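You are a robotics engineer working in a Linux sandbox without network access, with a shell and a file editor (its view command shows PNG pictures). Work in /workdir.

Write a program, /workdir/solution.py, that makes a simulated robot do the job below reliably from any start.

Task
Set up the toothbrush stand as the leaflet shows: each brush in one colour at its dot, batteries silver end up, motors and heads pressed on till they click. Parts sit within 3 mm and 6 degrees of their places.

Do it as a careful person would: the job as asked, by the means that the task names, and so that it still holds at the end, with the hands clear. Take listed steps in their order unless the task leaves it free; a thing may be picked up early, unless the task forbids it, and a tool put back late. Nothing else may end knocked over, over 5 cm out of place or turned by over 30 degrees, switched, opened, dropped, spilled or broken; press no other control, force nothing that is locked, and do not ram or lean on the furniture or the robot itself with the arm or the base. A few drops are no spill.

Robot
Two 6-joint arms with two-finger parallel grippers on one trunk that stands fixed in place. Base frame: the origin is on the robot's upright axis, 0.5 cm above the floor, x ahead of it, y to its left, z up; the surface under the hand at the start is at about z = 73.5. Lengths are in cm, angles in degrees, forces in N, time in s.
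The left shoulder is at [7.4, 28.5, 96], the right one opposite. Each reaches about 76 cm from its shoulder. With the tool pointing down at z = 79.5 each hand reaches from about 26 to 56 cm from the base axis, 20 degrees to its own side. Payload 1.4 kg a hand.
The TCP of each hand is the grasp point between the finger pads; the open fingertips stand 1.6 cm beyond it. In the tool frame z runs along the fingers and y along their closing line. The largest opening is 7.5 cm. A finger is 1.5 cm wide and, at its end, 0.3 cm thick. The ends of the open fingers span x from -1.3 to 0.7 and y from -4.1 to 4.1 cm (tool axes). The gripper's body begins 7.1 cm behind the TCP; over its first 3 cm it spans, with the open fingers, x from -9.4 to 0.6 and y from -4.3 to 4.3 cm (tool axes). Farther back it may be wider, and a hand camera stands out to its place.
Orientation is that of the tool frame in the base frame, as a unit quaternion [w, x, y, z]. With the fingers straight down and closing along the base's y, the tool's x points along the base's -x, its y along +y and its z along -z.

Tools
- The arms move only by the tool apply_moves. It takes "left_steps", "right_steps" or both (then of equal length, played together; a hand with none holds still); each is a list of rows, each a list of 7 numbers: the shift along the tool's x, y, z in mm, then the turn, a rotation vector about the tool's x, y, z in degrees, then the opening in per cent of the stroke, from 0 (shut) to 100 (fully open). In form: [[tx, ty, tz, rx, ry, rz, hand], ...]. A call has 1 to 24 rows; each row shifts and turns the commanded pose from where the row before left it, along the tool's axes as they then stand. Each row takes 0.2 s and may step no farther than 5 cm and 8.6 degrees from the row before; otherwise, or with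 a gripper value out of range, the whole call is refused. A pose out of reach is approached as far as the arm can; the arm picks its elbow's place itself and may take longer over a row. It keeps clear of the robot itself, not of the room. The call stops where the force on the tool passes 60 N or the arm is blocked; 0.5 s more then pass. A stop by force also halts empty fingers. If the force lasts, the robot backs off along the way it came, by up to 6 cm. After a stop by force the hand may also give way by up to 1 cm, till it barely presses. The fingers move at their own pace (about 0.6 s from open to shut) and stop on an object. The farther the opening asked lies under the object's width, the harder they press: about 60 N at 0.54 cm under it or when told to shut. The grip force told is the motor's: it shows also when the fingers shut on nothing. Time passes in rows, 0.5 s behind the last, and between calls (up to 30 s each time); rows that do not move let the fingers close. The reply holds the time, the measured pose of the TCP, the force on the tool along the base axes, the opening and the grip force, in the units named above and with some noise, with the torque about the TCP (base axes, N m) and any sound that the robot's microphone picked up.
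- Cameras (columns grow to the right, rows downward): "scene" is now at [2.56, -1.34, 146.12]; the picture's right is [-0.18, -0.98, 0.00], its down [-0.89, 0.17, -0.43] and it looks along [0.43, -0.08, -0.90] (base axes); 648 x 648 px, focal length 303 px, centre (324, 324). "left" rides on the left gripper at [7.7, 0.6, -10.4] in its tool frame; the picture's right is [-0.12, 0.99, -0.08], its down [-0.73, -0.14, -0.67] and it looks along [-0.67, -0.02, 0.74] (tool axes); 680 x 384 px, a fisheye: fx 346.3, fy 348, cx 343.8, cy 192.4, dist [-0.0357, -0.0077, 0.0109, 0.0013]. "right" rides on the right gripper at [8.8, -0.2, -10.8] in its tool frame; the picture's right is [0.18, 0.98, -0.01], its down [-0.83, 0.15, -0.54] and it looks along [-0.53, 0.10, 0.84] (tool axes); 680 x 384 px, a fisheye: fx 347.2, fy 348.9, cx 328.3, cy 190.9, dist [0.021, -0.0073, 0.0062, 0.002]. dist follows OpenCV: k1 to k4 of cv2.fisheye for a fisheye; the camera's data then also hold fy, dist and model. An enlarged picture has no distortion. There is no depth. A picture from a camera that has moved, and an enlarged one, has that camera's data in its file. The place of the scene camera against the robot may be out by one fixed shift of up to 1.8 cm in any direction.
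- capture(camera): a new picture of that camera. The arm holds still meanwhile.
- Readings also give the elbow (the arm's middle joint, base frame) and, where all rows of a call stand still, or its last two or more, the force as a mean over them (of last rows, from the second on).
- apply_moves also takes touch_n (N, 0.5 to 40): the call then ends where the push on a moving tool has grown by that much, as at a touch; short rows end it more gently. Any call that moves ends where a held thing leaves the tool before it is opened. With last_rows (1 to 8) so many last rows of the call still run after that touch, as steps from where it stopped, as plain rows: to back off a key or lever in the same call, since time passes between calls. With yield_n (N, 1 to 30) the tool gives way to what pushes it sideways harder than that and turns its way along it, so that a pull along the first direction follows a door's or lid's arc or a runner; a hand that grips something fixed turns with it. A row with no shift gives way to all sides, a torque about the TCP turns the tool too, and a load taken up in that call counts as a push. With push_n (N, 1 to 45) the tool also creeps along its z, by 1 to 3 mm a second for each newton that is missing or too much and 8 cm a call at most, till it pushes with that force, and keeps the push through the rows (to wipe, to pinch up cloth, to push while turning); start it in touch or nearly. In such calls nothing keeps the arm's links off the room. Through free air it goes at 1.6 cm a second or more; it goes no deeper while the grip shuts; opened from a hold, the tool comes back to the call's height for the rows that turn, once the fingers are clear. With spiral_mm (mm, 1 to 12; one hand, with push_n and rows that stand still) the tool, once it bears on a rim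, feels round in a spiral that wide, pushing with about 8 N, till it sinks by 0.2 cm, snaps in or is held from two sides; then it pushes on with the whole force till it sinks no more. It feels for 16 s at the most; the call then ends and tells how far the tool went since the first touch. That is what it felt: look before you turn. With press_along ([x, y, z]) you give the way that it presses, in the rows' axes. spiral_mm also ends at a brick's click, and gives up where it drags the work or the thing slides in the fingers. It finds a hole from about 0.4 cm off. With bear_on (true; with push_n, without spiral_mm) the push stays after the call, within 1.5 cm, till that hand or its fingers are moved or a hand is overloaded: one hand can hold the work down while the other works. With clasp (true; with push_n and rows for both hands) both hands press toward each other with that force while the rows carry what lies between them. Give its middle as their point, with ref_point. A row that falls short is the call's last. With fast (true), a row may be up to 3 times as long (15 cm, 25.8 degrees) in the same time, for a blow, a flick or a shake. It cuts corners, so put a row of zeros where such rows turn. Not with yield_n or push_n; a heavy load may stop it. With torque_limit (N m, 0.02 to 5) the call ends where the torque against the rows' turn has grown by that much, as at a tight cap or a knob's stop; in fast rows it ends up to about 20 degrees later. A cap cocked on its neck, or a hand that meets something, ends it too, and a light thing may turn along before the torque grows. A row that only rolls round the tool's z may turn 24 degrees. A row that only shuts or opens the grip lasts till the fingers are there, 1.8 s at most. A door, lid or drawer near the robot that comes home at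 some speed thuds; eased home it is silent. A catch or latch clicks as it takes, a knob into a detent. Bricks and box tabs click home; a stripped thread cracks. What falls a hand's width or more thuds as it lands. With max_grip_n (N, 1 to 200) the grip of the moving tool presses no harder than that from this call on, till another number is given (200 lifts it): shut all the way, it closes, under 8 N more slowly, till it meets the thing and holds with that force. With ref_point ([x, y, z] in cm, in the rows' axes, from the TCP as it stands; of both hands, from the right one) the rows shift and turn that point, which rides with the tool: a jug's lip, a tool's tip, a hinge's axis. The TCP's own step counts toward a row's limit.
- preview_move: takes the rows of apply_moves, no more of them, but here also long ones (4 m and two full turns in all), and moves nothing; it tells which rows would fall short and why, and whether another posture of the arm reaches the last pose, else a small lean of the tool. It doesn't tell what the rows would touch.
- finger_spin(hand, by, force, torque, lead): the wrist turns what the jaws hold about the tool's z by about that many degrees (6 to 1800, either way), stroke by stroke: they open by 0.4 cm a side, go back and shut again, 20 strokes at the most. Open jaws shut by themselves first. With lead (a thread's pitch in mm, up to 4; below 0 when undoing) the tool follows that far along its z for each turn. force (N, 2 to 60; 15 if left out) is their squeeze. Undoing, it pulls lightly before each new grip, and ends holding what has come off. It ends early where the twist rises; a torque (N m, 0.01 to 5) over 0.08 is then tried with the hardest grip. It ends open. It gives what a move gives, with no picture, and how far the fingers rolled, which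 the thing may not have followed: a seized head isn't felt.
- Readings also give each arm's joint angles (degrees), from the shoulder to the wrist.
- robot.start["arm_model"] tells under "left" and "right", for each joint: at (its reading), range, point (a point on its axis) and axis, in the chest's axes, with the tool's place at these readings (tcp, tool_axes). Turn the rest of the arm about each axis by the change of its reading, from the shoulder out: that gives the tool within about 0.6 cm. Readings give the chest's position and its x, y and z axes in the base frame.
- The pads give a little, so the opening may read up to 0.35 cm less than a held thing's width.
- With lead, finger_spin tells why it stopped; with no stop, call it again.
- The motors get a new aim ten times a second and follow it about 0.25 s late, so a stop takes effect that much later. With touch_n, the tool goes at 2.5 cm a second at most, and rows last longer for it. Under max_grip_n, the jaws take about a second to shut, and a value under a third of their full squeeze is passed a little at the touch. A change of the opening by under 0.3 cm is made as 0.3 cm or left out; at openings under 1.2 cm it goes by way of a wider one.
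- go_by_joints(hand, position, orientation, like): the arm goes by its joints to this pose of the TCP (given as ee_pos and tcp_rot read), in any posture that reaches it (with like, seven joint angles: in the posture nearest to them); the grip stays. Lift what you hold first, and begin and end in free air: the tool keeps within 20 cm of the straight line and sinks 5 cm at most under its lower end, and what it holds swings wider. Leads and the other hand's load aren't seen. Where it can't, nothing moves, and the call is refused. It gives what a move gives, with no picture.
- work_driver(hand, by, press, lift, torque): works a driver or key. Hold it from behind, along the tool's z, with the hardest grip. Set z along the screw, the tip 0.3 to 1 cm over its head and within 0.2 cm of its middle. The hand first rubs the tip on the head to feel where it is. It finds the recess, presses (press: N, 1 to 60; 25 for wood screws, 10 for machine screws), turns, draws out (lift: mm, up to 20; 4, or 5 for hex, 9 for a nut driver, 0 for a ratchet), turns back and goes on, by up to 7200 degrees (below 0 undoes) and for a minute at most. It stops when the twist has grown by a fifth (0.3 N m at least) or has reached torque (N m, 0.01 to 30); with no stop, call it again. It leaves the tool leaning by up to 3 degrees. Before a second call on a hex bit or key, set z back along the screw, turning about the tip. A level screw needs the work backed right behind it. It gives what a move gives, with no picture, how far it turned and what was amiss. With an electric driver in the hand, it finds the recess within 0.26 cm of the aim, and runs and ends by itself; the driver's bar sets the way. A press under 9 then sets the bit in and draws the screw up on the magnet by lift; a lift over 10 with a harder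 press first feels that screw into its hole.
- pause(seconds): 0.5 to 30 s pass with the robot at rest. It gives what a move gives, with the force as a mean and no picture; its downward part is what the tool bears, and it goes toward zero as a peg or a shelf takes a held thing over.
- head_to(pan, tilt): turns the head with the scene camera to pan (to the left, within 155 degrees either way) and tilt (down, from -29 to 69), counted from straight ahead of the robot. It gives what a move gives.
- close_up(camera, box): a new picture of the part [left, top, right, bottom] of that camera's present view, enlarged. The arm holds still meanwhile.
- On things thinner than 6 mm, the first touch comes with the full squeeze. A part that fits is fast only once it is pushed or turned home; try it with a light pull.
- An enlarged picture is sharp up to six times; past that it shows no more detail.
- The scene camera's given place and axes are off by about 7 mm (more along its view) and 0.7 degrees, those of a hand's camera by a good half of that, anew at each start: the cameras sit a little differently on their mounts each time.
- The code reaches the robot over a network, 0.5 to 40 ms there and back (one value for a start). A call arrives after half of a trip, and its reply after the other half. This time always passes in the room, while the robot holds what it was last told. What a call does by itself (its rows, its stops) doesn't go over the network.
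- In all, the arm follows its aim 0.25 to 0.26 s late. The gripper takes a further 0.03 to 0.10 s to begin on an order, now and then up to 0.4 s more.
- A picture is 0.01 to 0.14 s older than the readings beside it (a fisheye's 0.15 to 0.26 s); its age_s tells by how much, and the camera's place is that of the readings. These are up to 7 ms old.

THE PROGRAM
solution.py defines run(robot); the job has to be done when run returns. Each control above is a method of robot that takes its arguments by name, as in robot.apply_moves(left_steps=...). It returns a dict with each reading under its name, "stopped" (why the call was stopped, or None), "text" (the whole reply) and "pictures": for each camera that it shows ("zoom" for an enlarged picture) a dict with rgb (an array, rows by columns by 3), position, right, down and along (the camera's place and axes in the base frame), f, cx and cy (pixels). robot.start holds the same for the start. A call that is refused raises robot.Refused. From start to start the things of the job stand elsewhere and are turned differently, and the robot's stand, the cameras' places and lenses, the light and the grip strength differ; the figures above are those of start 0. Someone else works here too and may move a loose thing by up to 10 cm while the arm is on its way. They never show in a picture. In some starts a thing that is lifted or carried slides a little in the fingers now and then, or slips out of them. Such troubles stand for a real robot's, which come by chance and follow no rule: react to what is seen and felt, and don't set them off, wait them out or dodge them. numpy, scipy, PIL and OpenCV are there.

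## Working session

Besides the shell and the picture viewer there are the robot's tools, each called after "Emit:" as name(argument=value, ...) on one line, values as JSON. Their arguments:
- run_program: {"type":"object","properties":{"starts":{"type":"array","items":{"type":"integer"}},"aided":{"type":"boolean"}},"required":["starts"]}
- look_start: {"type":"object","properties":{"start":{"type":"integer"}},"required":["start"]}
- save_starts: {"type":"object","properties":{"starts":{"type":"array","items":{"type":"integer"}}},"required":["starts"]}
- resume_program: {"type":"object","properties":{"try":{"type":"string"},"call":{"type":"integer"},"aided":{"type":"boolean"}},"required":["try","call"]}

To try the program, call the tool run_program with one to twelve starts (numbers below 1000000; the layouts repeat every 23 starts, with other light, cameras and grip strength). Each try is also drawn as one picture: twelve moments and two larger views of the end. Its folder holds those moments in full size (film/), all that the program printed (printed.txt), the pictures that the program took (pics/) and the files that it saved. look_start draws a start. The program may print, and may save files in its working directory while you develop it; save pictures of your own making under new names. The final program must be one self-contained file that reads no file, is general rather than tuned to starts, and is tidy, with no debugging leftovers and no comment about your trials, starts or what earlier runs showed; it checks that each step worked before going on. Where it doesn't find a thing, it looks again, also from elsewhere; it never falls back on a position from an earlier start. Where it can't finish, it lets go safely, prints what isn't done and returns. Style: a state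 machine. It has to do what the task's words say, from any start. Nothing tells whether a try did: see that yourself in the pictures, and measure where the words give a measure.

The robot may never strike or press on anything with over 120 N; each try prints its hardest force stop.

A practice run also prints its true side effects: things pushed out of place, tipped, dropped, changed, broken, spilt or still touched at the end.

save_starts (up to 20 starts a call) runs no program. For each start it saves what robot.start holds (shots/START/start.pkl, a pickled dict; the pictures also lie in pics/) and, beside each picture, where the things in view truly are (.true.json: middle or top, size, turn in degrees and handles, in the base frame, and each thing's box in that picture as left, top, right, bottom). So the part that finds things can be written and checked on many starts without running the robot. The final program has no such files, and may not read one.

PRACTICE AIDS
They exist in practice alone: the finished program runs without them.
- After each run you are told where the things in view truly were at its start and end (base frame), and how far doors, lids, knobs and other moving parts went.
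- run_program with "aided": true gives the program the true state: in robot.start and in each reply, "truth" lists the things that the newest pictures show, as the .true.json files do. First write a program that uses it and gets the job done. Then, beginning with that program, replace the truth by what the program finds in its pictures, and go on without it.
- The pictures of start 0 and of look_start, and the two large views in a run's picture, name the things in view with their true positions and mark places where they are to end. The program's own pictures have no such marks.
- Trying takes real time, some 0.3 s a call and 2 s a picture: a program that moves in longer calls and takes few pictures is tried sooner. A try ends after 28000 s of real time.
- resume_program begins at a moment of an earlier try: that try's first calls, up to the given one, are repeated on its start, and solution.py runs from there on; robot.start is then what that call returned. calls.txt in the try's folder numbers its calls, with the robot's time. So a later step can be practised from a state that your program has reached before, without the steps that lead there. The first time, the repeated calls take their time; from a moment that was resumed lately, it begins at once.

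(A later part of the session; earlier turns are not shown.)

```bash
cd /workdir && cat src/k_job.py
```

```text
# ----------------------------------------------------------------- the job

SWEEP = ((38, 9, 97, -58, 15), (40, 8, 101, -30, 22), (40, 8, 96, 60, 20), (28, 18, 101, 0, 5), (30, 30, 98, -10, 3),
         (40, 28, 98, 40, 22), (40, 28, 96, 75, 20), (40, 28, 96, 105, 20), REST)

# Where a part that met the rim is tried next: so far the way that sight is least sure, and so far across.
FEELING = ((0, 0), (0, 0), (0.1, 0), (-0.1, 0), (0.25, 0), (-0.25, 0), (0.05, 0.1), (-0.05, -0.1))
MOST_TROUBLES = 30
MOST_TROUBLES = 8  #DBG
MOST_FAILURES = 8       # with one part
HARDEST_PRESS = 54


def outlooks(arm, point, reaches, leans, asides=(0,), tilt=28):
    """True postures from which the hand's camera has the point in the open part of its view."""
    course, lean, reach, aside = (g.ravel() for g in np.meshgrid(np.arange(-180, 180, 15), leans, reaches, asides))
    R = leaning(course * DEG, lean * DEG)
    ray = (about(1, -tilt * DEG) @ about(0, aside * DEG))[..., 2]
    T = frame(R, point - (R @ (arm.mount[:3, 3] + reach[:, None] * ray)[..., None])[..., 0])
    q, room = arm.kin.inverse(T)
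    return q[(room > 4 * DEG) & (np.abs(q[:, 0]) < 100 * DEG)]


class State(Enum):
    SURVEY = auto()
    CALIBRATE = auto()
    FIND = auto()
    CHOOSE = auto()
    SEARCH = auto()
    APPROACH = auto()
    GRASP = auto()
    CARRY = auto()
    SET_DOWN = auto()
    ALIGN = auto()
    INSERT = auto()
    PRESS = auto()
    RELEASE = auto()
    CHECK = auto()
    RECOVER = auto()
    INSPECT = auto()
    FINISH = auto()
    DONE = auto()


class Job:
    """The state machine: each state is a method that returns the next state."""

    def __init__(self, robot):
        self.robot, self.state = robot, State.SURVEY
        self.arms = [Arm(robot, side) for side in ("left", "right")]
        self.arms[0].other, self.arms[1].other = self.arms[::-1]
        self.views, self.world, self.leg, self.troubles = [], None, None, 0
        self.busy = False       # whether a leg is under way
        self.lookers = []       # the working hand, and the other one while it watches

    def run(self):
        while self.state is not State.DONE:
            trace(self)  #DBG
            try:
                self.state = getattr(self, self.state.name.lower())()
            except (Trouble, self.robot.Refused) as trouble:
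                print(f"{self.state.name.lower()}: {trouble}")
                log('TROUBLE', trouble)  #DBG
                self.troubles += 1
                self.state = State.RECOVER if self.troubles < MOST_TROUBLES else State.FINISH

    # What the states share.

    def travel(self, arm, goals, space=None):
        """Takes an arm to the first of some postures that it finds a free way to. Tells whether there was one."""
        for goal in goals[:6]:
            if np.abs(goal - arm.posture).max() < 1.5 * DEG:
                return True
            path = (space or self.world.space(arm.other)).route(arm, goal)
            if path is not None:
                arm.follow(path, 0.8 if arm.held else 1.0, 3)
                if arm.adrift or goal is arm.rest:
                    arm.anchor()
                return True
        return False

    def park(self, arm, space=None):
        if not self.travel(arm, [arm.rest], space):
            self.travel(arm.other, [arm.other.rest], space)
            self.travel(arm, [arm.rest], space)

    def hover(self, arm, T, height):
        """Takes an arm to about that height over a pose."""
        goals = [self.above(arm, T, h) for h in (height, height + 3, height - 1.5)]
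        if not self.travel(arm, goals):
            self.park(arm.other)
            if not self.travel(arm, goals):
                raise Trouble("there is no free way for the arm")

    def above(self, arm, T, height):
        """The posture as nearly that far above a pose as the arm can rise."""
        q, room = arm.kin.inverse(raised(T, np.linspace(height, 0, 12)))
        return q[np.argmax(room > min(2.5 * DEG, room.max() - 1e-6))]

    def bodies(self, but=None):
        return [self.world.stand, *self.world.standing(but)]

    def sight(self, arm, point, size, reach, but=None):
        """Lets a hand look at a point and take its bearings from the stand. Returns the view if that showed it."""
        world, view = self.world, arm.look(point, size)
        if self.leg.socket is None:
            view.error = view.error if arm is self.leg.arm else 0.3
            return view
        mounted = [p for p in world.standing(but) if p.state != "loose"]
        others = [p for p in world.parts if p.state != "missing"]
        if not track_stand(view, world.stand, mounted, [p for p in others if p not in mounted], reach):
            view.error = 0.3
        bases = [p for p in world.column(self.leg.socket) if p is not but and p.kind is not BATTERY]
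        if bases and reach < 1:
            track_base(view, bases[-1], [world.stand, *others])
        show([view], [world.stand, *mounted], others)  #DBG
        arm.relocate(view.tool)
        return view if view.error < 0.3 or reach < 1 else None

    def post_watch(self, point, T):
        """Sends the idle hand to where it sees a point from the side, while the other works there with its tool at T."""
        worker, arm = self.leg.arm, self.leg.arm.other
        space = self.world.space(worker)
        for height in (0, HOVER + 3):
            space.arm(worker, self.above(worker, T, height))
        q = outlooks(arm, point, (24, 32, 42, 54, 68), range(-10, 71, 16), (-25, 0, 25))
        q = q[space.clearance(arm, q, arm.gap) > 3]
        lines = (arm.kin.forward(q) @ arm.mount)[:, :3, 3] - point
        away = np.linalg.norm(lines, axis=1)
        screens = [worker.body(T), *(b for b in self.bodies() if b not in self.world.column(self.leg.socket))]
        probes = point + corners(1.2, 1.2, 1.6) + 0.1 * UP
        seen = np.mean([cast(screens, probe, unit(lines))[0] > away for probe in probes], axis=0)
        across = np.abs(np.cross(unit(lines), unit((point - (T @ worker.mount)[:3, 3]) * [1, 1, 0]))[:, 2])
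        merit = seen ** 2 * (across + 0.2) / (1 + away / 80) - 0.03 * np.abs(q - arm.posture).sum(1)
        if self.travel(arm, q[np.argsort(-merit)], space) and self.sight(arm, point - 3 * UP, 30, 1.5):
            self.lookers.append(arm)
        if len(q): i = merit.argmax(); log('watch', len(self.lookers), seen[i], across[i], away[i])  #DBG

    def widest_gap(self, arm, T, leg):
        """The opening that leaves the fingers the most room, on their way down to a pose, from all things."""
        space = self.world.space(arm.other, but=leg.part)
        q = np.array([self.above(arm, T, h) for h in (0, 1.5, 3, HOVER)])
        gaps = np.minimum(leg.width + np.arange(0.8, 3.3, 0.4), FULL_OPENING)
        rooms = []
        for gap in gaps:
            solids, floor, _ = space.clearances(arm, q, gap)
            rooms.append(min((gap - leg.width) / 2, solids.min() + 0.05 * gap, 3 * floor.min() + 0.4) + 0.01 * gap)
        return gaps[np.argmax(rooms)]

    def home_pose(self):
        return frame(self.leg.goal[:3, :3], self.world.home(self.leg.part, self.leg.socket)[:3, 3])

    def mouth(self):
        return self.home_pose()[:3, 3] + self.leg.part.scale * self.leg.part.kind.entry * UP

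    def watch_held(self):
        """Sees how the part sits in the fingers, together with its place if that is on the stand."""
        leg = self.leg
        arm, part = leg.arm, leg.part
        views = [self.sight(a, part.point(0.25 * part.kind.length * UP), max(part.kind.length + 4, 11), 0.3) for a in self.lookers]
        if arm.opening < 0.3 or not track_held(views, leg.pinch, self.bodies()):
            raise Trouble(f"the {part} isn't in the fingers as it should be")
        spread = np.linalg.inv(sum(trust(view, part.pose[:3, 3]) for view in views))
        leg.unsure = np.r_[np.linalg.eigh(spread[:2, :2])[1][:, 1], 0]

    def judge(self, part, views):
        """Sets the state of a part that was put at its place, by what some views show."""
        home = self.world.home(part, part.socket)
        if track_placed(views, part, home, self.bodies(part)) < 0.4:
            raise part.lost()
        off = self.world.off_home(part)
        if norm(off[3:5]) > 7 * DEG or off[2] > part.kind.tight + 0.6:
            part.state, part.socket, part.clicked = "loose", None, False
        elif abs(off[5]) > 4 * DEG or part.kind.tight and not part.clicked:
            part.state = "placed"
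        else:
            part.state, part.pose = "home", home

    def plan(self, part):
        """The next leg for a part, or None."""
        if part.state == "missing" or len(part.failures) >= MOST_FAILURES:
            return None
        planner = Planner(self.world, part, self.arms, self.leg)
        return planner.amend() if part.state == "placed" else planner.homeward()

    def clear_way(self, part):
        """A leg that takes away a neighbour which keeps the hands from a part, or None."""
        loose = [p for p in self.world.standing(part) if p.state == "loose"] if part.state == "loose" else []
        for neighbour in sorted(loose, key=lambda p: norm(p.middle - part.middle))[:3]:
            neighbour.state = "missing"
            helps = self.plan(part)
            neighbour.state = "loose"
            leg = helps and Planner(self.world, neighbour, self.arms, self.leg).aside(part.middle)
            if leg:
                return leg
        return None

    def count_parts(self, views):
        world = self.world
        wanted = [p for p in world.parts if p.state == "missing"]
        census(views, wanted, world.standing(), world.stand, world.leaflet, [arm.kin.base for arm in self.arms])

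    # The states.

    def survey(self):
        """Each hand in turn photographs its half of the table from a safe height."""
        self.views = []
        for arm in self.arms:
            arm.follow([arm.rest])
            arm.anchor()
        for arm in self.arms:
            for spot in SWEEP:
                arm.follow([arm.side_posture(*spot)], still=3)
                self.views.append(arm.look())
            fix_mount(arm, self.views[-len(SWEEP):])
        return State.CALIBRATE

    def calibrate(self):
        """Finds the stand, and learns from views of it how far each arm is from where it reads."""
        stand = max((find_stand(v) for v in self.views), key=lambda found: found[0])[1]
        if stand is None:
            raise Trouble("the stand isn't to be seen")
        calibration = Calibration(self.arms, stand)
        for reach in (45, 20):
            calibration.sightings.clear()
            for view in self.views:
                view.remodel()
                calibration.add(view, reach)
            calibration.solve()
        for arm in self.arms:
            space = Space(TABLE + 15, arm.other)
            space.box(frame(p=[63, 0, TABLE]), (22, 200, 30))
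            for y in (-60, 60):
                space.box(frame(p=[30, y, TABLE]), (100, 20, 80))
            q = outlooks(arm, stand.point(3 * UP), (26, 32, 38, 46, 56), range(-20, 56, 12), (-25, 0, 25))
            q = q[space.clearance(arm, q, FULL_OPENING) > 2.5]
            for _ in range(3):
                used = [s[1] for s in calibration.sightings if s[0] is arm] + [arm.joints]
                novelty = np.linalg.norm((q[:, None] - used) * [2, 1.5, 1, 1, 1, 0.6], axis=2).min(1)
                if self.travel(arm, q[np.argsort(-novelty)], space):
                    calibration.add(arm.look(stand.point(3 * UP), 36), 30)
            self.park(arm, space)
        calibration.solve()
        self.world = World(stand)
        return State.FIND

    def find(self):
        """Finds the leaflet and the parts in the pictures of the survey."""
        world = self.world
        for view in self.views:
            view.remodel()
        world.leaflet = find_leaflet(self.views, world.stand)
        self.count_parts(self.views)
        world.holder = [p.middle for p in world.standing() if p.kind is HEAD and p.upright]
        world.marks = [p.middle[:2] for p in world.standing()] + list(world.stand.point(corners(30, 9.5, 0))[:, :2])
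        checkpoint(self, True)  #DBG
        self.views = []
        return State.CHOOSE

    def choose(self):
        """Plans the next leg, in the leaflet's order."""
        self.busy, parts = False, self.world.parts
        held = next((p for p in parts if p.state == "held"), None)
        todo = next(filter(None, ([p for p in parts if p.kind in step and p.state != "home"] for step in STEPS)), [])
        todo.sort(key=lambda p: (len(p.failures) // 2, not (self.leg and p is self.leg.part)))
        if held:
            leg = not self.leg.pecks and self.plan(held) or Planner(self.world, held, self.arms, self.leg).aside()
        elif not todo:
            return State.INSPECT
        elif any(p.state == "missing" and not p.sought for p in parts):
            return State.SEARCH
        else:
            leg = next(filter(None, itertools.chain(map(self.plan, todo), map(self.clear_way, todo))), None)
        if not leg:
            return State.SEARCH if any(p.state == "missing" and p.sought < 3 for p in todo) else State.FINISH
        self.leg, self.busy = leg, True
        log('leg', leg.part, leg.arm.side, 'cost', leg.cost, 'g', math.atan2(-leg.grasp[2, 0], -leg.grasp[2, 2]) / DEG, leg.pinch[2], leg.socket, leg.goal[:3, 3])  #DBG
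        return State.CARRY if held else State.APPROACH

    def search(self):
        """Looks for the missing parts: where they were last seen, and then all over the table."""
        world, views, chance = self.world, [], np.random.default_rng(self.troubles)
        missing = [p for p in world.parts if p.state == "missing"]
        last = [p.middle[:2] for p in missing if p.pose is not None]
        grid = [np.array(spot) + chance.uniform(-5, 5, 2) for spot in itertools.product((20, 42, 64), range(-50, 51, 25))]
        grid.sort(key=lambda spot: min(norm(spot - p) for p in last or [world.stand.pose[:2, 3]]))
        for part in missing:
            part.sought += 1
        for spot in 2 * last + grid:
            arm, point = self.arms[int(spot[1] < 0)], np.r_[spot, world.table]
            self.park(arm.other)
            space = world.space(arm.other)
            q = outlooks(arm, point, (30, 36, 44, 54), range(-20, 45, 12), (-20, 0, 20), 32)
            solids, floor, beyond = space.clearances(arm, q, FULL_OPENING)
            lines = (arm.kin.forward(q) @ arm.mount)[:, :3, 3] - point
            novelty = np.linalg.norm(lines[:, None] + point - [point, *(v.eye for v in views)], axis=2).min(1)
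            merit = (np.minimum(novelty, 18) + 15 * unit(lines)[:, 2] - 0.3 * np.linalg.norm(lines, axis=1)
                     + chance.uniform(0, 2 * missing[0].sought, len(q)))
            order = [i for i in np.argsort(-merit) if solids[i] > 2.5 and floor[i] > TALLEST + 1 and beyond[i] < 0]
            if self.travel(arm, q[order], space):
                arm.grip(FULL_OPENING)
                arm.local = np.eye(4)
                views.append(arm.look())
                if len(views) > 1:
                    self.count_parts(views)
            if all(p.state != "missing" for p in missing):
                break
        return State.CHOOSE

    def approach(self):
        """Takes the hand over the part, and sees that it is still there."""
        leg = self.leg
        arm, part, before = leg.arm, leg.part, leg.part.pose
        self.park(arm.other)
        self.lookers = [arm]
        if part.state == "loose":
            arm.local = np.eye(4)
        arm.gap = self.widest_gap(arm, part.pose @ leg.grasp, leg)
        self.hover(arm, part.pose @ leg.grasp, HOVER + 2)
        if part.state == "placed":
            self.sight(arm, part.pose[:3, 3], 24, 1.0)
        elif not track_loose(arm.look(part.middle, part.kind.length + 6), part, self.bodies(part)):
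            raise part.lost()
        moved = difference(part.pose, before)
        return State.CHOOSE if norm(moved[:3]) > 1.2 or norm(moved[3:]) > 12 * DEG else State.GRASP

    def grasp(self):
        """Lowers the open fingers around the part, centres them by sight and shuts them."""
        leg = self.leg
        arm, part = leg.arm, leg.part
        grip = apply(leg.grasp, leg.pinch)
        T = part.pose @ leg.grasp
        arm.gap = self.widest_gap(arm, T, leg)
        arm.follow([self.above(arm, T, h) for h in (HOVER, 3.5, 2, 0)], 0.35, 3)
        for attempt in range(4):
            arm.poise(leg.pinch, apply(part.pose, grip), 0.12)
            arm.dip(leg.pinch, apply(part.pose, grip), 0.25)
            if part.state == "placed":
                self.sight(arm, part.middle, part.kind.length + 4, 0.4)
            elif not track_loose(arm.look(part.middle, part.kind.length + 4), part, self.bodies(part), 0.9):
                raise part.lost()
            miss = apply(inv(arm.pose) @ part.pose, grip) - leg.pinch
            log('grasp miss', miss, 'gap', arm.gap)  #DBG
            if np.abs(miss).max() < 0.28 + 0.05 * attempt:
                break
        else:
            raise Trouble(f"the fingers don't get around the {part}")
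        arm.grip(leg.width + 0.6)
        arm.grip(0, part.kind.squeeze)
        log('closed', arm.opening, leg.width, arm.reply[arm.side + '_grip_force'])  #DBG
        if not max(leg.width - 0.7, 0.15) < arm.opening < leg.width + 0.7:
            raise Trouble(f"the fingers didn't get the {part}")
        planned, seen = inv(leg.grasp), inv(arm.pose) @ part.pose
        R = turn_onto(planned[:3, 2], seen[:3, 2] * [1, 0, 1]) @ planned[:3, :3]
        arm.held, arm.hold, arm.heard = part, frame(R, apply(seen, grip) * [1, 0, 1] - R @ grip), ""
        if part.state == "placed":
            return State.TURN
        part.state = "held"
        arm.follow([self.above(arm, arm.pose, h) for h in (1.5, 3)], 0.5, 0)
        return State.CARRY

    def carry(self):
        """Takes the part over its place, and sees how it sits in the fingers."""
        leg = self.leg
        arm, part, before = leg.arm, leg.part, leg.arm.hold
        self.lookers = [arm]
        self.hover(arm, leg.goal @ inv(arm.hold), 3.0 if leg.socket is None else part.kind.entry - part.kind.drop + 3.0)
        if leg.socket is None:
            arm.local = arm.other.local = np.eye(4)
        elif not self.sight(arm, leg.goal[:3, 3], 30, 1.2):
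            raise Trouble("the stand isn't where it was")
        self.post_watch(leg.goal[:3, 3] + 3 * UP if leg.socket is None else self.mouth(), leg.goal @ inv(arm.hold))
        self.watch_held()
        if norm(difference(arm.hold, before)[3:]) > 8 * DEG:
            return State.CHOOSE
        return State.SET_DOWN if leg.socket is None else State.ALIGN

    def set_down(self):
        arm = self.leg.arm
        arm.line(shifted(self.leg.goal, 1.5 * UP) @ inv(arm.hold), 0.5, 0)
        arm.line(shifted(self.leg.goal, -0.8 * UP) @ inv(arm.hold), 0.15)
        log('set down', difference(arm.held.pose, self.leg.goal) / np.repeat([1, DEG], 3))  #DBG
        return State.RELEASE

    def align(self):
        """Poises the part's foot just over the mouth of its place, by sight."""
        leg = self.leg
        arm, mouth = leg.arm, self.mouth()
        q = arm.kin.inverse(frame(leg.goal[:3, :3], mouth) @ inv(arm.hold))[0]
        q[1] += 0.8 / arm.kin.jacobian(q, mouth)[2, 1]
        arm.line(arm.kin.forward(q), 0.25, 3)
        away = leg.unsure * np.sign(leg.unsure @ [1, 0.1, 0])
        feel = np.dot(FEELING[leg.pecks], [away, np.cross(UP, away)])
        for attempt in range(5):
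            arm.poise(arm.hold[:3, 3], self.mouth() + feel, 0.04)
            self.watch_held()
            miss = arm.landing(arm.hold[:3, 3], self.mouth() + feel)[1]
            log('poised', miss, leg.part.pose[2, 3] - mouth[2], 'tilt', leg.part.axis[:2] / DEG)  #DBG
            if norm(miss) < 0.055 + 0.015 * attempt:
                break
        return State.INSERT

    def insert(self):
        """Lowers the part into its place, or lifts it again if it meets the rim."""
        leg = self.leg
        arm, part, kind = leg.arm, leg.part, leg.part.kind
        for _ in range(3):
            free = arm.dip(arm.hold[:3, 3], self.mouth() - 0.7 * UP, 0.25)
            self.watch_held()
            off = part.pose[:3, 3] - self.mouth()
            log('seen at', off, free)  #DBG
            if off[2] < -0.22 or not free:
                break
        if off[2] > -0.22 or norm(off[:2]) > 0.5:
            leg.pecks += 1
            arm.dip(arm.hold[:3, 3], self.mouth() + 1.1 * UP, 0.4)
            if leg.pecks == len(FEELING):
                raise Trouble(f"the {part} doesn't go in")
            return State.ALIGN
        end = shifted(self.home_pose(), (part.scale * kind.drop or kind.tight - 0.45) * UP)
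        if part.pose[2, 3] > end[2, 3] + (0.2 if free else 0.7):
            arm.line(end @ inv(arm.hold), 0.15)
        log('sunk', part.pose[:3, 3] - self.home_pose()[:3, 3], 'tilt', part.axis[:2] / DEG, arm.force)  #DBG
        return State.PRESS if kind.tight and wrist_lever(arm, arm.pose, part.middle) < LONGEST_LEVER else State.RELEASE

    def turn(self):
        """Turns a part that is at its place until it faces as the leaflet shows."""
        arm, part = self.leg.arm, self.leg.part
        spin = self.world.off_home(part)[5]
        if abs(spin) > 2 * DEG:
            arm.line(nudged(part.pose, np.r_[0, 0, 0, -spin * UP]) @ inv(arm.hold), 0.3, 3)
        return State.PRESS if part.kind.tight and not part.clicked else State.RELEASE

    def press(self):
        """Presses the part straight down, harder and harder, till it clicks."""
        arm, part = self.leg.arm, self.leg.part
        per_newton = -arm.kin.jacobian(arm.posture, part.pose[:3, 3])[2] / STIFFNESS
        rest, start = arm.joints + arm.lead(per_newton) * [0, 1, 1, 0, 0, 0], part.pose
        for force in range(4, HARDEST_PRESS + 12, 4):
            arm.play([rest + f * per_newton for f in (force - 2, force)], 1)
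            gone = part.pose[:3, 3] - start[:3, 3]
            log('press', force, difference(part.pose, start) / np.repeat([1, DEG], 3), arm.force, arm.opening)  #DBG
            if arm.heard_click or arm.force[2] > HARDEST_PRESS - 2 or norm(gone) > part.kind.tight + 1.5 + 0.03 * force:
                break
        return State.RELEASE

    def release(self):
        """Eases the arm, opens the fingers and lifts them clear."""
        leg = self.leg
        arm, part, strain = leg.arm, leg.part, leg.arm.strain
        part.clicked, arm.held = part.clicked or arm.heard_click, None
        part.state, part.socket = "loose" if leg.socket is None else "placed", leg.socket
        for share in (0.25, 0) if np.abs(strain).max() > 4 * DEG else (0,):
            arm.play([arm.joints + s * arm.strain for s in np.linspace(1, share, 5)[1:]], 1)
        arm.grip(self.widest_gap(arm, arm.pose, leg))
        arm.follow([self.above(arm, arm.pose, h) for h in np.linspace(1, HOVER + 1, 5)], 0.4, 3)
        return State.CHECK

    def check(self):
        """Sees where the part has come to rest."""
        leg = self.leg
        arm, part = leg.arm, leg.part
        if leg.socket is None:
            part.pose = shifted(leg.goal, (part.pose - leg.goal)[:3, 3] * [1, 1, 0])
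            if not track_loose(arm.look(part.middle, part.kind.length + 6), part, self.bodies(part)):
                raise part.lost()
            return State.CHOOSE
        middle = self.home_pose()[:3, 3] + 0.4 * part.kind.length * UP
        self.judge(part, [self.sight(a, middle, part.kind.length + 9, 0.6, part) for a in self.lookers])
        if part.state != "home":
            raise Trouble(f"the {part} isn't home yet")
        return State.CHOOSE

    def recover(self):
        """Frees the hands after a trouble, and notes what was being tried."""
        if self.world is None:
            return State.SURVEY if self.troubles < 3 else State.FINISH
        if self.busy:
            arm, part = self.leg.arm, self.leg.part
            part.failures.append(arm.pose)
            arm.play([], 5)
            if arm.held and arm.opening < 0.15 + 0.3 * self.leg.width:
                part.lost()
            if part.state != "held" and (arm.held or not arm.gap):
                arm.held = None
                arm.grip(arm.opening + 1.5)
        for arm in self.arms:
            if arm.adrift or self.busy and arm is self.leg.arm:
                arm.follow([self.above(arm, arm.pose, h) for h in (1.5, 3, HOVER)], 0.4)
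                arm.anchor()
        return State.CHOOSE

    def inspect(self):
        """Looks once more at the parts that show, since work on one may have upset its neighbour."""
        return State.FINISH

    def finish(self):
        for arm in self.arms:
            self.park(arm)
        left = [str(p) for p in self.world.parts if p.state != "home"]
        print("Not done: " + ", ".join(left) if left else "The stand is set up.")
        return State.DONE


def run(robot):
    return debug_run(robot)  #DBG
    Job(robot).run()
```

```bash
cd /workdir && cat src/h_plan.py src/i_track.py; cat dev/t27.py
```

```text
# ---------------------------------------------------------------- planning

PINCHES = ((-0.4, 0.3, 0), (-0.3, 0.7, 0.15), (-0.1, 1.1, 0.5), (0, 1.35, 2))   # tool x and z of a grip point, its cost
HOVER = 5.0
REGRASP_COST = 3.5
LONGEST_LEVER = 12.0    # with a longer one the wrist is too soft to press, and the part is taken anew


class World:
    """All that is known to be on the table."""

    def __init__(self, stand):
        self.stand, self.leaflet, self.holder = stand, None, []
        self.parts = [Part(kind, colour) for colour, kinds in KINDS_OF.items() for kind in kinds
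                      for _ in range(3 if kind is BATTERY else 1)]
        self.marks = []     # points where the table has been seen to bear something

    @property
    def table(self):
        return self.stand.pose[2, 3]

    def standing(self, but=None):
        """The parts whose places are known, and that no hand holds."""
        return [p for p in self.parts if p.state not in ("missing", "held") and p is not but]

    def column(self, socket):
        """The parts that have been put on one socket, from the bottom up."""
        return sorted((p for p in self.parts if p.socket == socket and p.state in ("placed", "home")),
                      key=lambda p: p.kind.seat)

    def sockets_for(self, part):
        if part.kind is BATTERY:
            return [i for i in range(3) if [p.kind for p in self.column(i)] == [HANDLE]]
        if part.colour not in COLOURS:
            return [3 if part.kind is BEAKER else 4]
        socket = self.stand.colours.index(part.colour)
        below = [p for p in self.column(socket) if p.state == "home"]
        return [socket] if len(below) == (HANDLE, BATTERY, MOTOR, HEAD).index(part.kind) else []

    def home(self, part, socket):
        """The part's pose once it is home."""
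        foot = self.stand.point([RINGS[socket][0], ROW_Y, part.kind.seat])
        for below in self.column(socket):
            if below.kind is not BATTERY and below is not part:
                foot = below.point((part.kind.seat - below.kind.seat) * UP)
        return frame(self.stand.pose[:3, :3], foot)

    def off_home(self, part):
        """How far a part is shifted and turned from home, leaving out any spin that doesn't show."""
        home = self.home(part, part.socket)
        tilt = turn_onto(home[:3, 2], part.axis)
        spin, period = bearing(home[:3, :3].T @ tilt.T @ part.pose[:3, 0]), part.kind.period * DEG
        return np.r_[(part.pose - home)[:3, 3], rotvec(tilt)[:2], period and (spin + period / 2) % period - period / 2]

    def space(self, other=None, but=None):
        stand, space = self.stand, Space(self.table, other)
        space.box(stand.pose, stand.scale * np.array([30, 9.5, PLATE_TOP]))
        for x, _, outer, top in RINGS:
            space.cylinder(frame(p=stand.point([x, ROW_Y, 0])), stand.scale * outer, stand.scale * top)
        for part in self.standing(but):
            space.part(part)
        for spot in self.holder:
            space.cylinder(frame(p=[*spot[:2], self.table]), 4, 2.2)
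        if self.leaflet is not None:
            space.box(self.leaflet @ frame(about(1, LEAFLET_LEAN)) @ frame(p=[8, 0, 0]), (16, LEAFLET_WIDTH + 3, 37))
        low, high = np.min([*self.marks, (0, -38)], 0)[1] - 6, np.max([*self.marks, (0, 38)], 0)[1] + 6
        space.sides = low, high
        return space

    def spots(self, part):
        """Places on the table with room to set the part down, spread over the middle."""
        grid = np.array(list(itertools.product(range(24, 62, 2), range(-42, 43, 2))), float)
        inside = (np.c_[grid, np.ones(len(grid))] @ ConvexHull(self.marks).equations.T).max(1) < -1
        points = np.c_[grid, np.full(len(grid), self.table + 1)]
        room = self.space(but=part).distances(points, np.full(len(grid), 7.0)) + 7
        for spot in self.holder:
            room = np.minimum(room, np.linalg.norm(grid - spot[:2], axis=1) - 9)
        chosen = []
        for i in np.argsort(np.abs(grid[:, 1]) / 12 - room):
            if inside[i] and room[i] > 3 + part.kind.radius and all(norm(grid[i] - c) > 7 for c in chosen):
                chosen.append(grid[i])
        return [np.r_[c, self.table] for c in chosen[:20]]


@dataclass
class Grasps:
    """Ways to hold a part. Those of one group are the same hold, since the part looks the same from them."""
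    tool: np.ndarray    # the tool's poses in the part's axes
    pinch: np.ndarray   # the grip points in the tool's axes
    width: np.ndarray
    cost: np.ndarray
    group: np.ndarray

    @classmethod
    def every(cls, part, grips):
        kind, rows, groups = part.kind, [], {}
        for (height, width, cost, spins), (x, z, price), angle in itertools.product(grips, PINCHES, range(-135, 136, 5)):
            if width < 1 and (z < 1 or abs(angle) > 45):    # on a shaft the fingertips have to stay above the shoulder
                continue
            if z > 1.2 and (part.upright or kind.radius > 1):   # the very tips are for thin parts that lie flat
                continue
            centre = part.scale * np.array([0, -0.35 if kind is HEAD and 0 in spins else 0, height])
            spins = np.array(spins or range(0, 360, 10))
            for spin, tool in zip(spins, frame(leaning(spins * DEG, angle * DEG), centre) @ frame(p=[-x, 0, -z])):
                group = groups.setdefault((height, z, angle, spin % kind.period if kind.period else 0), len(groups))
                rows.append((tool, (x, 0, z), part.scale * width, cost + price + abs(angle - 8) / 30, group))
        return cls(*map(np.array, zip(*rows)))

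    @classmethod
    def like(cls, part, hold, pinch, width):
        turns = frame(about(2, np.arange(0, 360, part.kind.period or 5) * DEG))
        n = len(turns)
        return cls(turns @ inv(hold), np.tile(pinch, (n, 1)), np.full(n, width), np.zeros(n), np.zeros(n, int))

    def rate(self, arm, space, pose, lift, fine=False):
        """What it costs an arm to hold the part at a pose, and to rise from there, for each grasp."""
        T = pose @ self.tool
        q, room = arm.kin.inverse(T)
        high, room_above = arm.kin.inverse(raised(T, lift))
        room = np.minimum(room, room_above + 2 * DEG)
        ok = np.flatnonzero((room > 3 * DEG) & (np.abs(T[:, 2, 1]) < 0.4) & (np.abs(q[:, 0]) < 125 * DEG) & (T[:, 2, 2] < 0.1))
        costs, stretch = np.full(len(T), np.inf), (36 if fine else 24) * DEG / np.maximum(q[:, 2] - arm.kin.bend, DEG)
        for width in np.unique(self.width[ok]):
            i = ok[self.width[ok] == width]
            solids, floor, beyond = space.clearances(arm, q[i], min(width + 1.0, FULL_OPENING))
            if fine:
                solids = np.minimum(solids, space.clearances(arm, q[i], width - 0.2)[0])
            near = T[i, 0, 3] < 30
            if near.any():
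                solids[near] = np.minimum(solids[near], space.clearances(arm, high[i[near]], min(width + 2.0, FULL_OPENING))[0])
            cost = (0.5 / np.maximum(solids, 0.05) + 0.12 / np.maximum(floor, 0.02) + (7 * DEG / room[i]) ** 2
                    + 0.4 * np.maximum(beyond, 0) + 0.6 * q[i, 4] ** 2 + 0.08 * q[i, 5] ** 2 + stretch[i] ** 3
                    + 2.5 * space.hides(apply(pose, 2.5 * UP), (T[i] @ arm.mount)[:, :3, 3]))
            costs[i] = np.where((solids > 0.1) & (floor > 0.08), cost, np.inf)
        return costs

    def best(self, costs):
        """For each grasp the least cost in its group."""
        least = np.full(self.group.max() + 1, np.inf)
        np.minimum.at(least, self.group, costs)
        return least[self.group]


@dataclass
class Transfer:
    """One arm takes a part and sets it down: at its place on the stand if socket is given, else on the table."""
    cost: float
    part: Part
    arm: Arm
    grasp: np.ndarray       # the tool in the part's axes, when it takes the part
    pinch: np.ndarray
    width: float
    goal: np.ndarray        # the part's pose when it is set down
    socket: object
    pecks: int = 0          # how often it has met the rim
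    unsure: object = None   # the level direction in which its place was seen least well


class Planner:
    """Finds the cheapest next leg for one part. If a hand holds the part, last is the leg that is under way."""

    def __init__(self, world, part, arms, last):
        self.world, self.part = world, part
        self.spaces = {arm: world.space(but=part) for arm in arms}
        for arm, space in self.spaces.items():
            space.arm(arm.other, arm.other.rest)
        self.first = self.every = Grasps.every(part, part.state == "placed" and part.kind.pressing or part.kind.grips)
        if part.state == "held":
            self.first = Grasps.like(part, last.arm.hold, last.pinch, last.width)
            self.takes = {last.arm: self.first.cost}
        else:
            self.takes = {arm: self.rate(self.first, arm, part.pose, HOVER, part.state == "placed") + self.first.cost
                          for arm in arms}
            if last:
                turned = np.linalg.norm((part.pose @ self.first.tool - last.arm.pose)[:, :3, :3], axis=(1, 2))
                self.takes[last.arm] -= 0.8 * np.exp(-(turned / 0.3) ** 2)

    def rate(self, grasps, arm, pose, lift, fine=False):
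        costs = grasps.rate(arm, self.spaces[arm], pose, lift, fine)
        if fine and self.part.kind.tight:
            costs += 12 * np.minimum(wrist_lever(arm, pose @ grasps.tool, pose[:3, 3]) / LONGEST_LEVER, 1) ** 6
        for failed in self.part.failures:
            unlike = np.linalg.norm((pose @ grasps.tool - failed) * [1, 1, 1, 0.06], axis=(1, 2))
            costs += 2 * np.exp(-(unlike / 0.7) ** 2)
        return costs

    def transfer(self, cost, arm, i, goal, socket):
        first, part = self.first, self.part
        return Transfer(cost, part, arm, first.tool[i], first.pinch[i], first.width[i], goal, socket)

    def legs(self, pose, socket, lift, then=0.0):
        """For each arm that can, its best way to set the part down at a pose, if what follows costs that much."""
        first, found = self.first, []
        for arm, take in self.takes.items():
            if np.isfinite(take.min() + then):
                put = self.rate(first, arm, pose, lift, socket is not None)
                costs = take + first.best(put) + then
                i = costs.argmin()
                j = np.where(first.group == first.group[i], put, np.inf).argmin()
                found.append(self.transfer(costs[i], arm, i, pose @ first.tool[j] @ inv(first.tool[i]), socket))
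        return [leg for leg in found if np.isfinite(leg.cost)]

    def rests(self, may_lie):
        """Poses in which the part can be left on the table."""
        part = self.part
        for spot in self.world.spots(part):
            yield from (frame(about(2, a * DEG), spot) for a in range(0, part.kind.period or 1, 45))
            if may_lie:
                yield from (lying(part, spot + part.scale * part.kind.radius * UP, a * DEG) for a in range(0, 360, 30))

    def amend(self):
        """The best hold on a part that is at its place, to turn it right or press it on."""
        part = self.part
        return cheapest(self.transfer(take.min(), arm, take.argmin(), part.pose, part.socket) for arm, take in self.takes.items())

    def homeward(self):
        """The leg that takes the part home or, if that is cheaper, to where it can be taken anew."""
        world, part, every = self.world, self.part, self.every
        homes = {s: shifted(world.home(part, s), part.scale * part.kind.drop * UP) for s in world.sockets_for(part)}
        lift = part.kind.entry - part.kind.drop + 2.5
        found = [leg for socket, pose in homes.items() for leg in self.legs(pose, socket, lift)]
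        detour = REGRASP_COST / min(part.kind.radius, 1)    # slim parts tip over more easily
        least = min(take.min() for take in self.takes.values()) + detour
        if homes and min([leg.cost for leg in found] + [np.inf]) > least + 2:
            puts = {arm: every.cost + every.best(np.min([self.rate(every, arm, pose, lift, True) for pose in homes.values()], 0))
                    for arm in self.spaces}
            for pose in self.rests(not part.upright) if np.isfinite(list(puts.values())).any() else ():
                then = min((self.rate(every, arm, pose, HOVER) + put).min() for arm, put in puts.items())
                if least + then < min([leg.cost for leg in found] + [np.inf]):
                    found += self.legs(pose, None, HOVER, then + detour)
        return cheapest(found)

    def aside(self, shun=None):
        """The leg that leaves the part on the table, well away from the point to be shunned."""
        poses = [pose for pose in self.rests(not self.part.upright) if shun is None or norm(pose[:3, 3] - shun) > 16]
        return cheapest([leg for pose in poses for leg in self.legs(pose, None, HOVER, 2 - 2 * pose[2, 2])])


def wrist_lever(arm, T, point):
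    """The lever about the wrist of an upright force at a point, with the tool at T."""
    return np.linalg.norm((arm.kin.chain(arm.kin.inverse(T)[0])[2] - point)[..., :2], axis=-1)


def cheapest(legs):
    return min((leg for leg in legs if np.isfinite(leg.cost)), key=lambda leg: leg.cost, default=None)


# ------------------------------------------------ following parts close up

def trust(view, point):
    """The information that a view gives on a point. Along the line of sight there is only the apparent size to go by."""
    line = point - view.eye
    return np.linalg.inv(view.error ** 2 * np.eye(3) + 0.02 ** 2 * np.outer(line, line))


def best_fit(views, part, others, poses, information, reach, keep=2, prior=None):
    """Fits the part from the most likely of some poses, and leaves it at the best fit. Returns its share of edges."""
    def promise(view):
        k = max(1, round(0.35 * reach / view.pixel_size(part.middle)))
        return best_shift([Outline(view, part, others, 2.0 * k, 0.8 * k)], k, k)[1]

    scores, fits = [], []
    for part.pose in poses:
        scores.append(sum(map(promise, views)) if len(poses) > keep else 0)
    for i in np.argsort(scores)[-keep:]:
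        part.pose = poses[i]
        fit = Fit().loosen(part, information(part), prior)
        for view in map(copy.copy, views):
            fit.loosen(view, block_diag(trust(view, part.middle), 1e9 * np.eye(3))).watch([view], [part], others)
        fits.append((fit.solve(narrowing(views[0], part.middle, reach)).share(part), part.pose))
    share, part.pose = max(fits, key=lambda found: found[0])
    return share


def aimed(view, part, others, reach, level):
    """The part's pose, shifted by up to reach (cm) so that its outline falls on edges of the picture."""
    pixels = reach / view.pixel_size(part.middle)
    k = math.ceil(pixels / 24)
    shift = best_shift([Outline(view, part, others, 4 + k, 0.8 * k)], pixels, k)[0]
    return slid(part, view.eye, view.rays(view.project(part.middle) + shift), level)


def track_loose(view, part, others, reach=2.4):
    """Fits a part that rests on the table to a view, within reach (cm) of where it was. Tells whether it is there."""
    def patch():
        return Patch(view, part.colour, part.point(part.kind.patch * UP), 2.1 * part.kind.length)

    before = part.pose
    poses = [before, aimed(view, part, others, reach, 10 * reach ** 2)]
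    patch().lay(part, round(5 * reach))
    share = best_fit([view], part, others, [*poses, part.pose], lambda p: resting(p, 0.5, 0.25), 0.35, 3)
    if part.kind.period and reach > 1:
        turns = frame(about(2, np.arange(0, part.kind.period, 10) * DEG - part.kind.period * DEG / 2))
        share = best_fit([view], part, others, part.pose @ turns, lambda p: resting(p, 0.5, 0.25), 0.3, 6)
    found = part.pose
    overlap = patch().lay(part, 2)
    part.pose = found  #DBG
    log('loose', part, overlap, share, difference(part.pose, before) / np.repeat([1, DEG], 3)); show([view], [part], others)  #DBG
    part.pose = found if share > (0.45 if overlap > 0.3 else 0.72) else before
    return part.pose is found


def pivoting(part, point, information):
    """The leeway of a part's pose, given that of its point."""
    A = np.eye(6)
    A[:3, 3:] = np.cross(np.eye(3), point - part.pose[:3, 3]).T
    return A.T @ information @ A


def track_held(views, pinch, others):
    """Finds how the part sits in the fingers of the hand that took the first view. Tells whether it is there."""
    arm, tool = views[0].arm, views[0].tool
    part, point, expected = arm.held, apply(tool, pinch), tool @ arm.hold

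    def give(p):
        return pivoting(p, point, leeway([0.25, 0.1, 0.25], [1.5, 3, 1], tool[:3, :3]))

    def slipped(rolls, pitches, slides):
        return [tool @ frame(about(1, b * DEG) @ about(0, a * DEG), pinch) @ frame(p=d * arm.hold[:3, 2] - pinch) @ arm.hold
                for a, b, d in itertools.product(rolls, pitches, slides)]

    found = [(best_fit(views, part, others, [expected], give, 0.3), part.pose)]
    if found[0][0] < 0.82:
        poses = slipped((-3.5, 0, 3.5), range(-6, 7, 3), (-0.45, 0, 0.45))
        found.append((best_fit(views, part, others, poses, give, 0.3, 3, expected) - 0.03, part.pose))
    if max(share for share, _ in found) < 0.65:
        poses = slipped((0,), range(-36, 37, 6), np.arange(-2.4, 2.5, 0.4))
        found.append((best_fit(views, part, others, poses, give, 0.5, 6) - 0.15, part.pose))
    share, pose = max(found, key=lambda f: f[0])
    log('held', part, np.array([f[0] for f in found]), difference(inv(tool) @ pose, arm.hold) / np.repeat([1, DEG], 3))  #DBG
    if share > 0.4:
        arm.hold = inv(tool) @ pose
    part.pose = tool @ arm.hold
    show(views, [part], others)  #DBG
    return share > 0.4


def track_placed(views, part, home, others):
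    """Finds a part at its place, where it may stand high, turned or askew. Returns its share of edges."""
    kind, lifts = part.kind, np.arange(0, part.kind.entry + 0.3, 0.3)
    poses = [shifted(home, h * UP) for h in lifts]
    poses += [home @ frame(about(2, a * DEG)) for a in range(-kind.period // 2, kind.period // 2, 15)]
    found = [(best_fit(views, part, others, [home], lambda p: leeway([0.08, 0.08, 0.3], [2, 2, 8]), 0.3), part.pose)]
    if found[0][0] < 0.9:
        found.append((best_fit(views, part, others, poses, lambda p: leeway([0.08, 0.08, 0.3], [2, 2, 8]), 0.3, 3) - 0.04, part.pose))
    if max(share for share, _ in found) < 0.6:
        poses = [nudged(home, np.r_[h * UP, a * DEG * heading(b * DEG)])
                 for h in lifts[1::2] for a in (7, 14, 21, 28) for b in range(0, 360, 24)]
        found.append((best_fit(views, part, others, poses, lambda p: leeway(0.4, [5, 5, 15]), 0.6, 6) - 0.12, part.pose))
    share, part.pose = max(found, key=lambda f: f[0])
    log('check', part, np.array([f[0] for f in found]), difference(part.pose, home) / np.repeat([1, DEG], 3), part.clicked)  #DBG
    show(views, [part], others)  #DBG
    return share


def track_stand(view, stand, mounted, others, reach):
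    """Sets the pose of a hand's view by the stand and the parts on it. Tells whether that worked."""
    given, bodies = view.pose, [stand, *mounted]
    pixels = reach / view.pixel_size(view.focus)
    if reach > 0.4:
        aim_view(view, bodies, others, pixels, math.ceil(pixels / 10))
    fit = Fit().loosen(view, leeway(0.4 * reach, 1.0 * reach), given).watch([view], bodies, others)
    good, count = sum(fit.solve(narrowing(view, view.focus, min(reach, 0.45))).support.values())
    log('stand', view.arm.side, good, count, difference(view.pose, given) / np.repeat([1, DEG], 3))  #DBG
    if good < max(40, 0.4 * count):
        view.pose = given
    return view.pose is not given


def track_base(view, base, others):
    """Shifts a view so that it shows one part on the stand just where it is; the parts have some play there."""
    given = view.pose
    fit = Fit().loosen(view, leeway(0.1, 0.002)).watch([view], [base], [b for b in others if b is not base])
    good, count = fit.solve(narrowing(view, view.focus, 0.2, 3)).support[id(base)]
    log('base', view.eye - given[:3, 3], good, count)  #DBG
    if good < max(70, 0.6 * count):
        view.pose, view.error = given, 0.2
exec(open('/workdir/dev/lib.py').read())
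quiet()
class Fake:
    start=pickle.load(open('/workdir/shots/0/start.pkl','rb'))
def job_of(s):
    job=Job(Fake); t=truth(s)['toothbrush stand']; k=t['size'][0]/30
    w=job.world=World(Stand(list(COLOURS),frame(about(2,t['yaw']*DEG),[*t['centre'][:2],t['foot_top_z'][0]]),k))
    for f in sorted(glob.glob('/workdir/runs/*_start%d/job.pkl'%s))[-1:]: w.leaflet=restore(f).world and restore(f).world.leaflet if 'world' in restore(f).__dict__ else None
    for kind,c,m,yaw,tilt in true_parts(s):
        p=next(p for p in w.parts if p.kind is kind and p.colour==c and p.state=='missing'); p.scale=k; p.state='loose'
        R=about(2,yaw*DEG)@(about(1,90*DEG) if tilt>45 else np.eye(3)); p.pose=frame(R,m-k*kind.length/2*R[:,2]); w.marks.append(m[:2])
        if kind is HEAD: w.holder.append(m)
    w.marks+=list(w.stand.point(corners(30,9.5,0))[:,:2])
    return job
if __name__=='__main__':
  for s in map(int,sys.argv[1:]):
    job=job_of(s); w=job.world; out=[]; t0=time.time()
    for step in STEPS:
        for _ in range(12):
            todo=[p for p in w.parts if p.kind in step and p.state in('loose','placed')]
            if not todo: break
            t=next(filter(None,itertools.chain(map(job.plan,todo),map(job.clear_way,todo))),None)
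            if not t:
                out.append('NONE:%s%s%s'%(todo[0],todo[0].state,todo[0].middle[:2].round())); p=todo[0]; sk=(w.sockets_for(p) or [0])[0]; p.pose=w.home(p,sk); p.socket=sk; p.state='home'; continue
            p=t.part; g=math.acos(-t.grasp[2,2])/DEG*np.sign(-t.grasp[2,0]+1e-9)
            lever=norm((t.arm.kin.chain(t.arm.kin.inverse(t.goal@t.grasp)[0])[2]-t.goal[:3,3])[:2])
            if t.cost>3 or t.socket is None: out.append('%s%s%.0f/%.0f%s'%(p.kind.name[:2],t.arm.side[0].upper(),g,t.cost,'P%.0f'%lever if t.pressing else '' if t.socket is not None else '>' if t.goal[2,2]>.9 else '>_'))
            p.pose=t.goal
            if t.socket is not None: p.pose=w.home(p,t.socket); p.socket=t.socket; p.state='placed' if p.kind.pressing and lever>7 and p.state=='loose' else 'home'
    print(s,'%.0fs'%(time.time()-t0),*out,flush=True)
```

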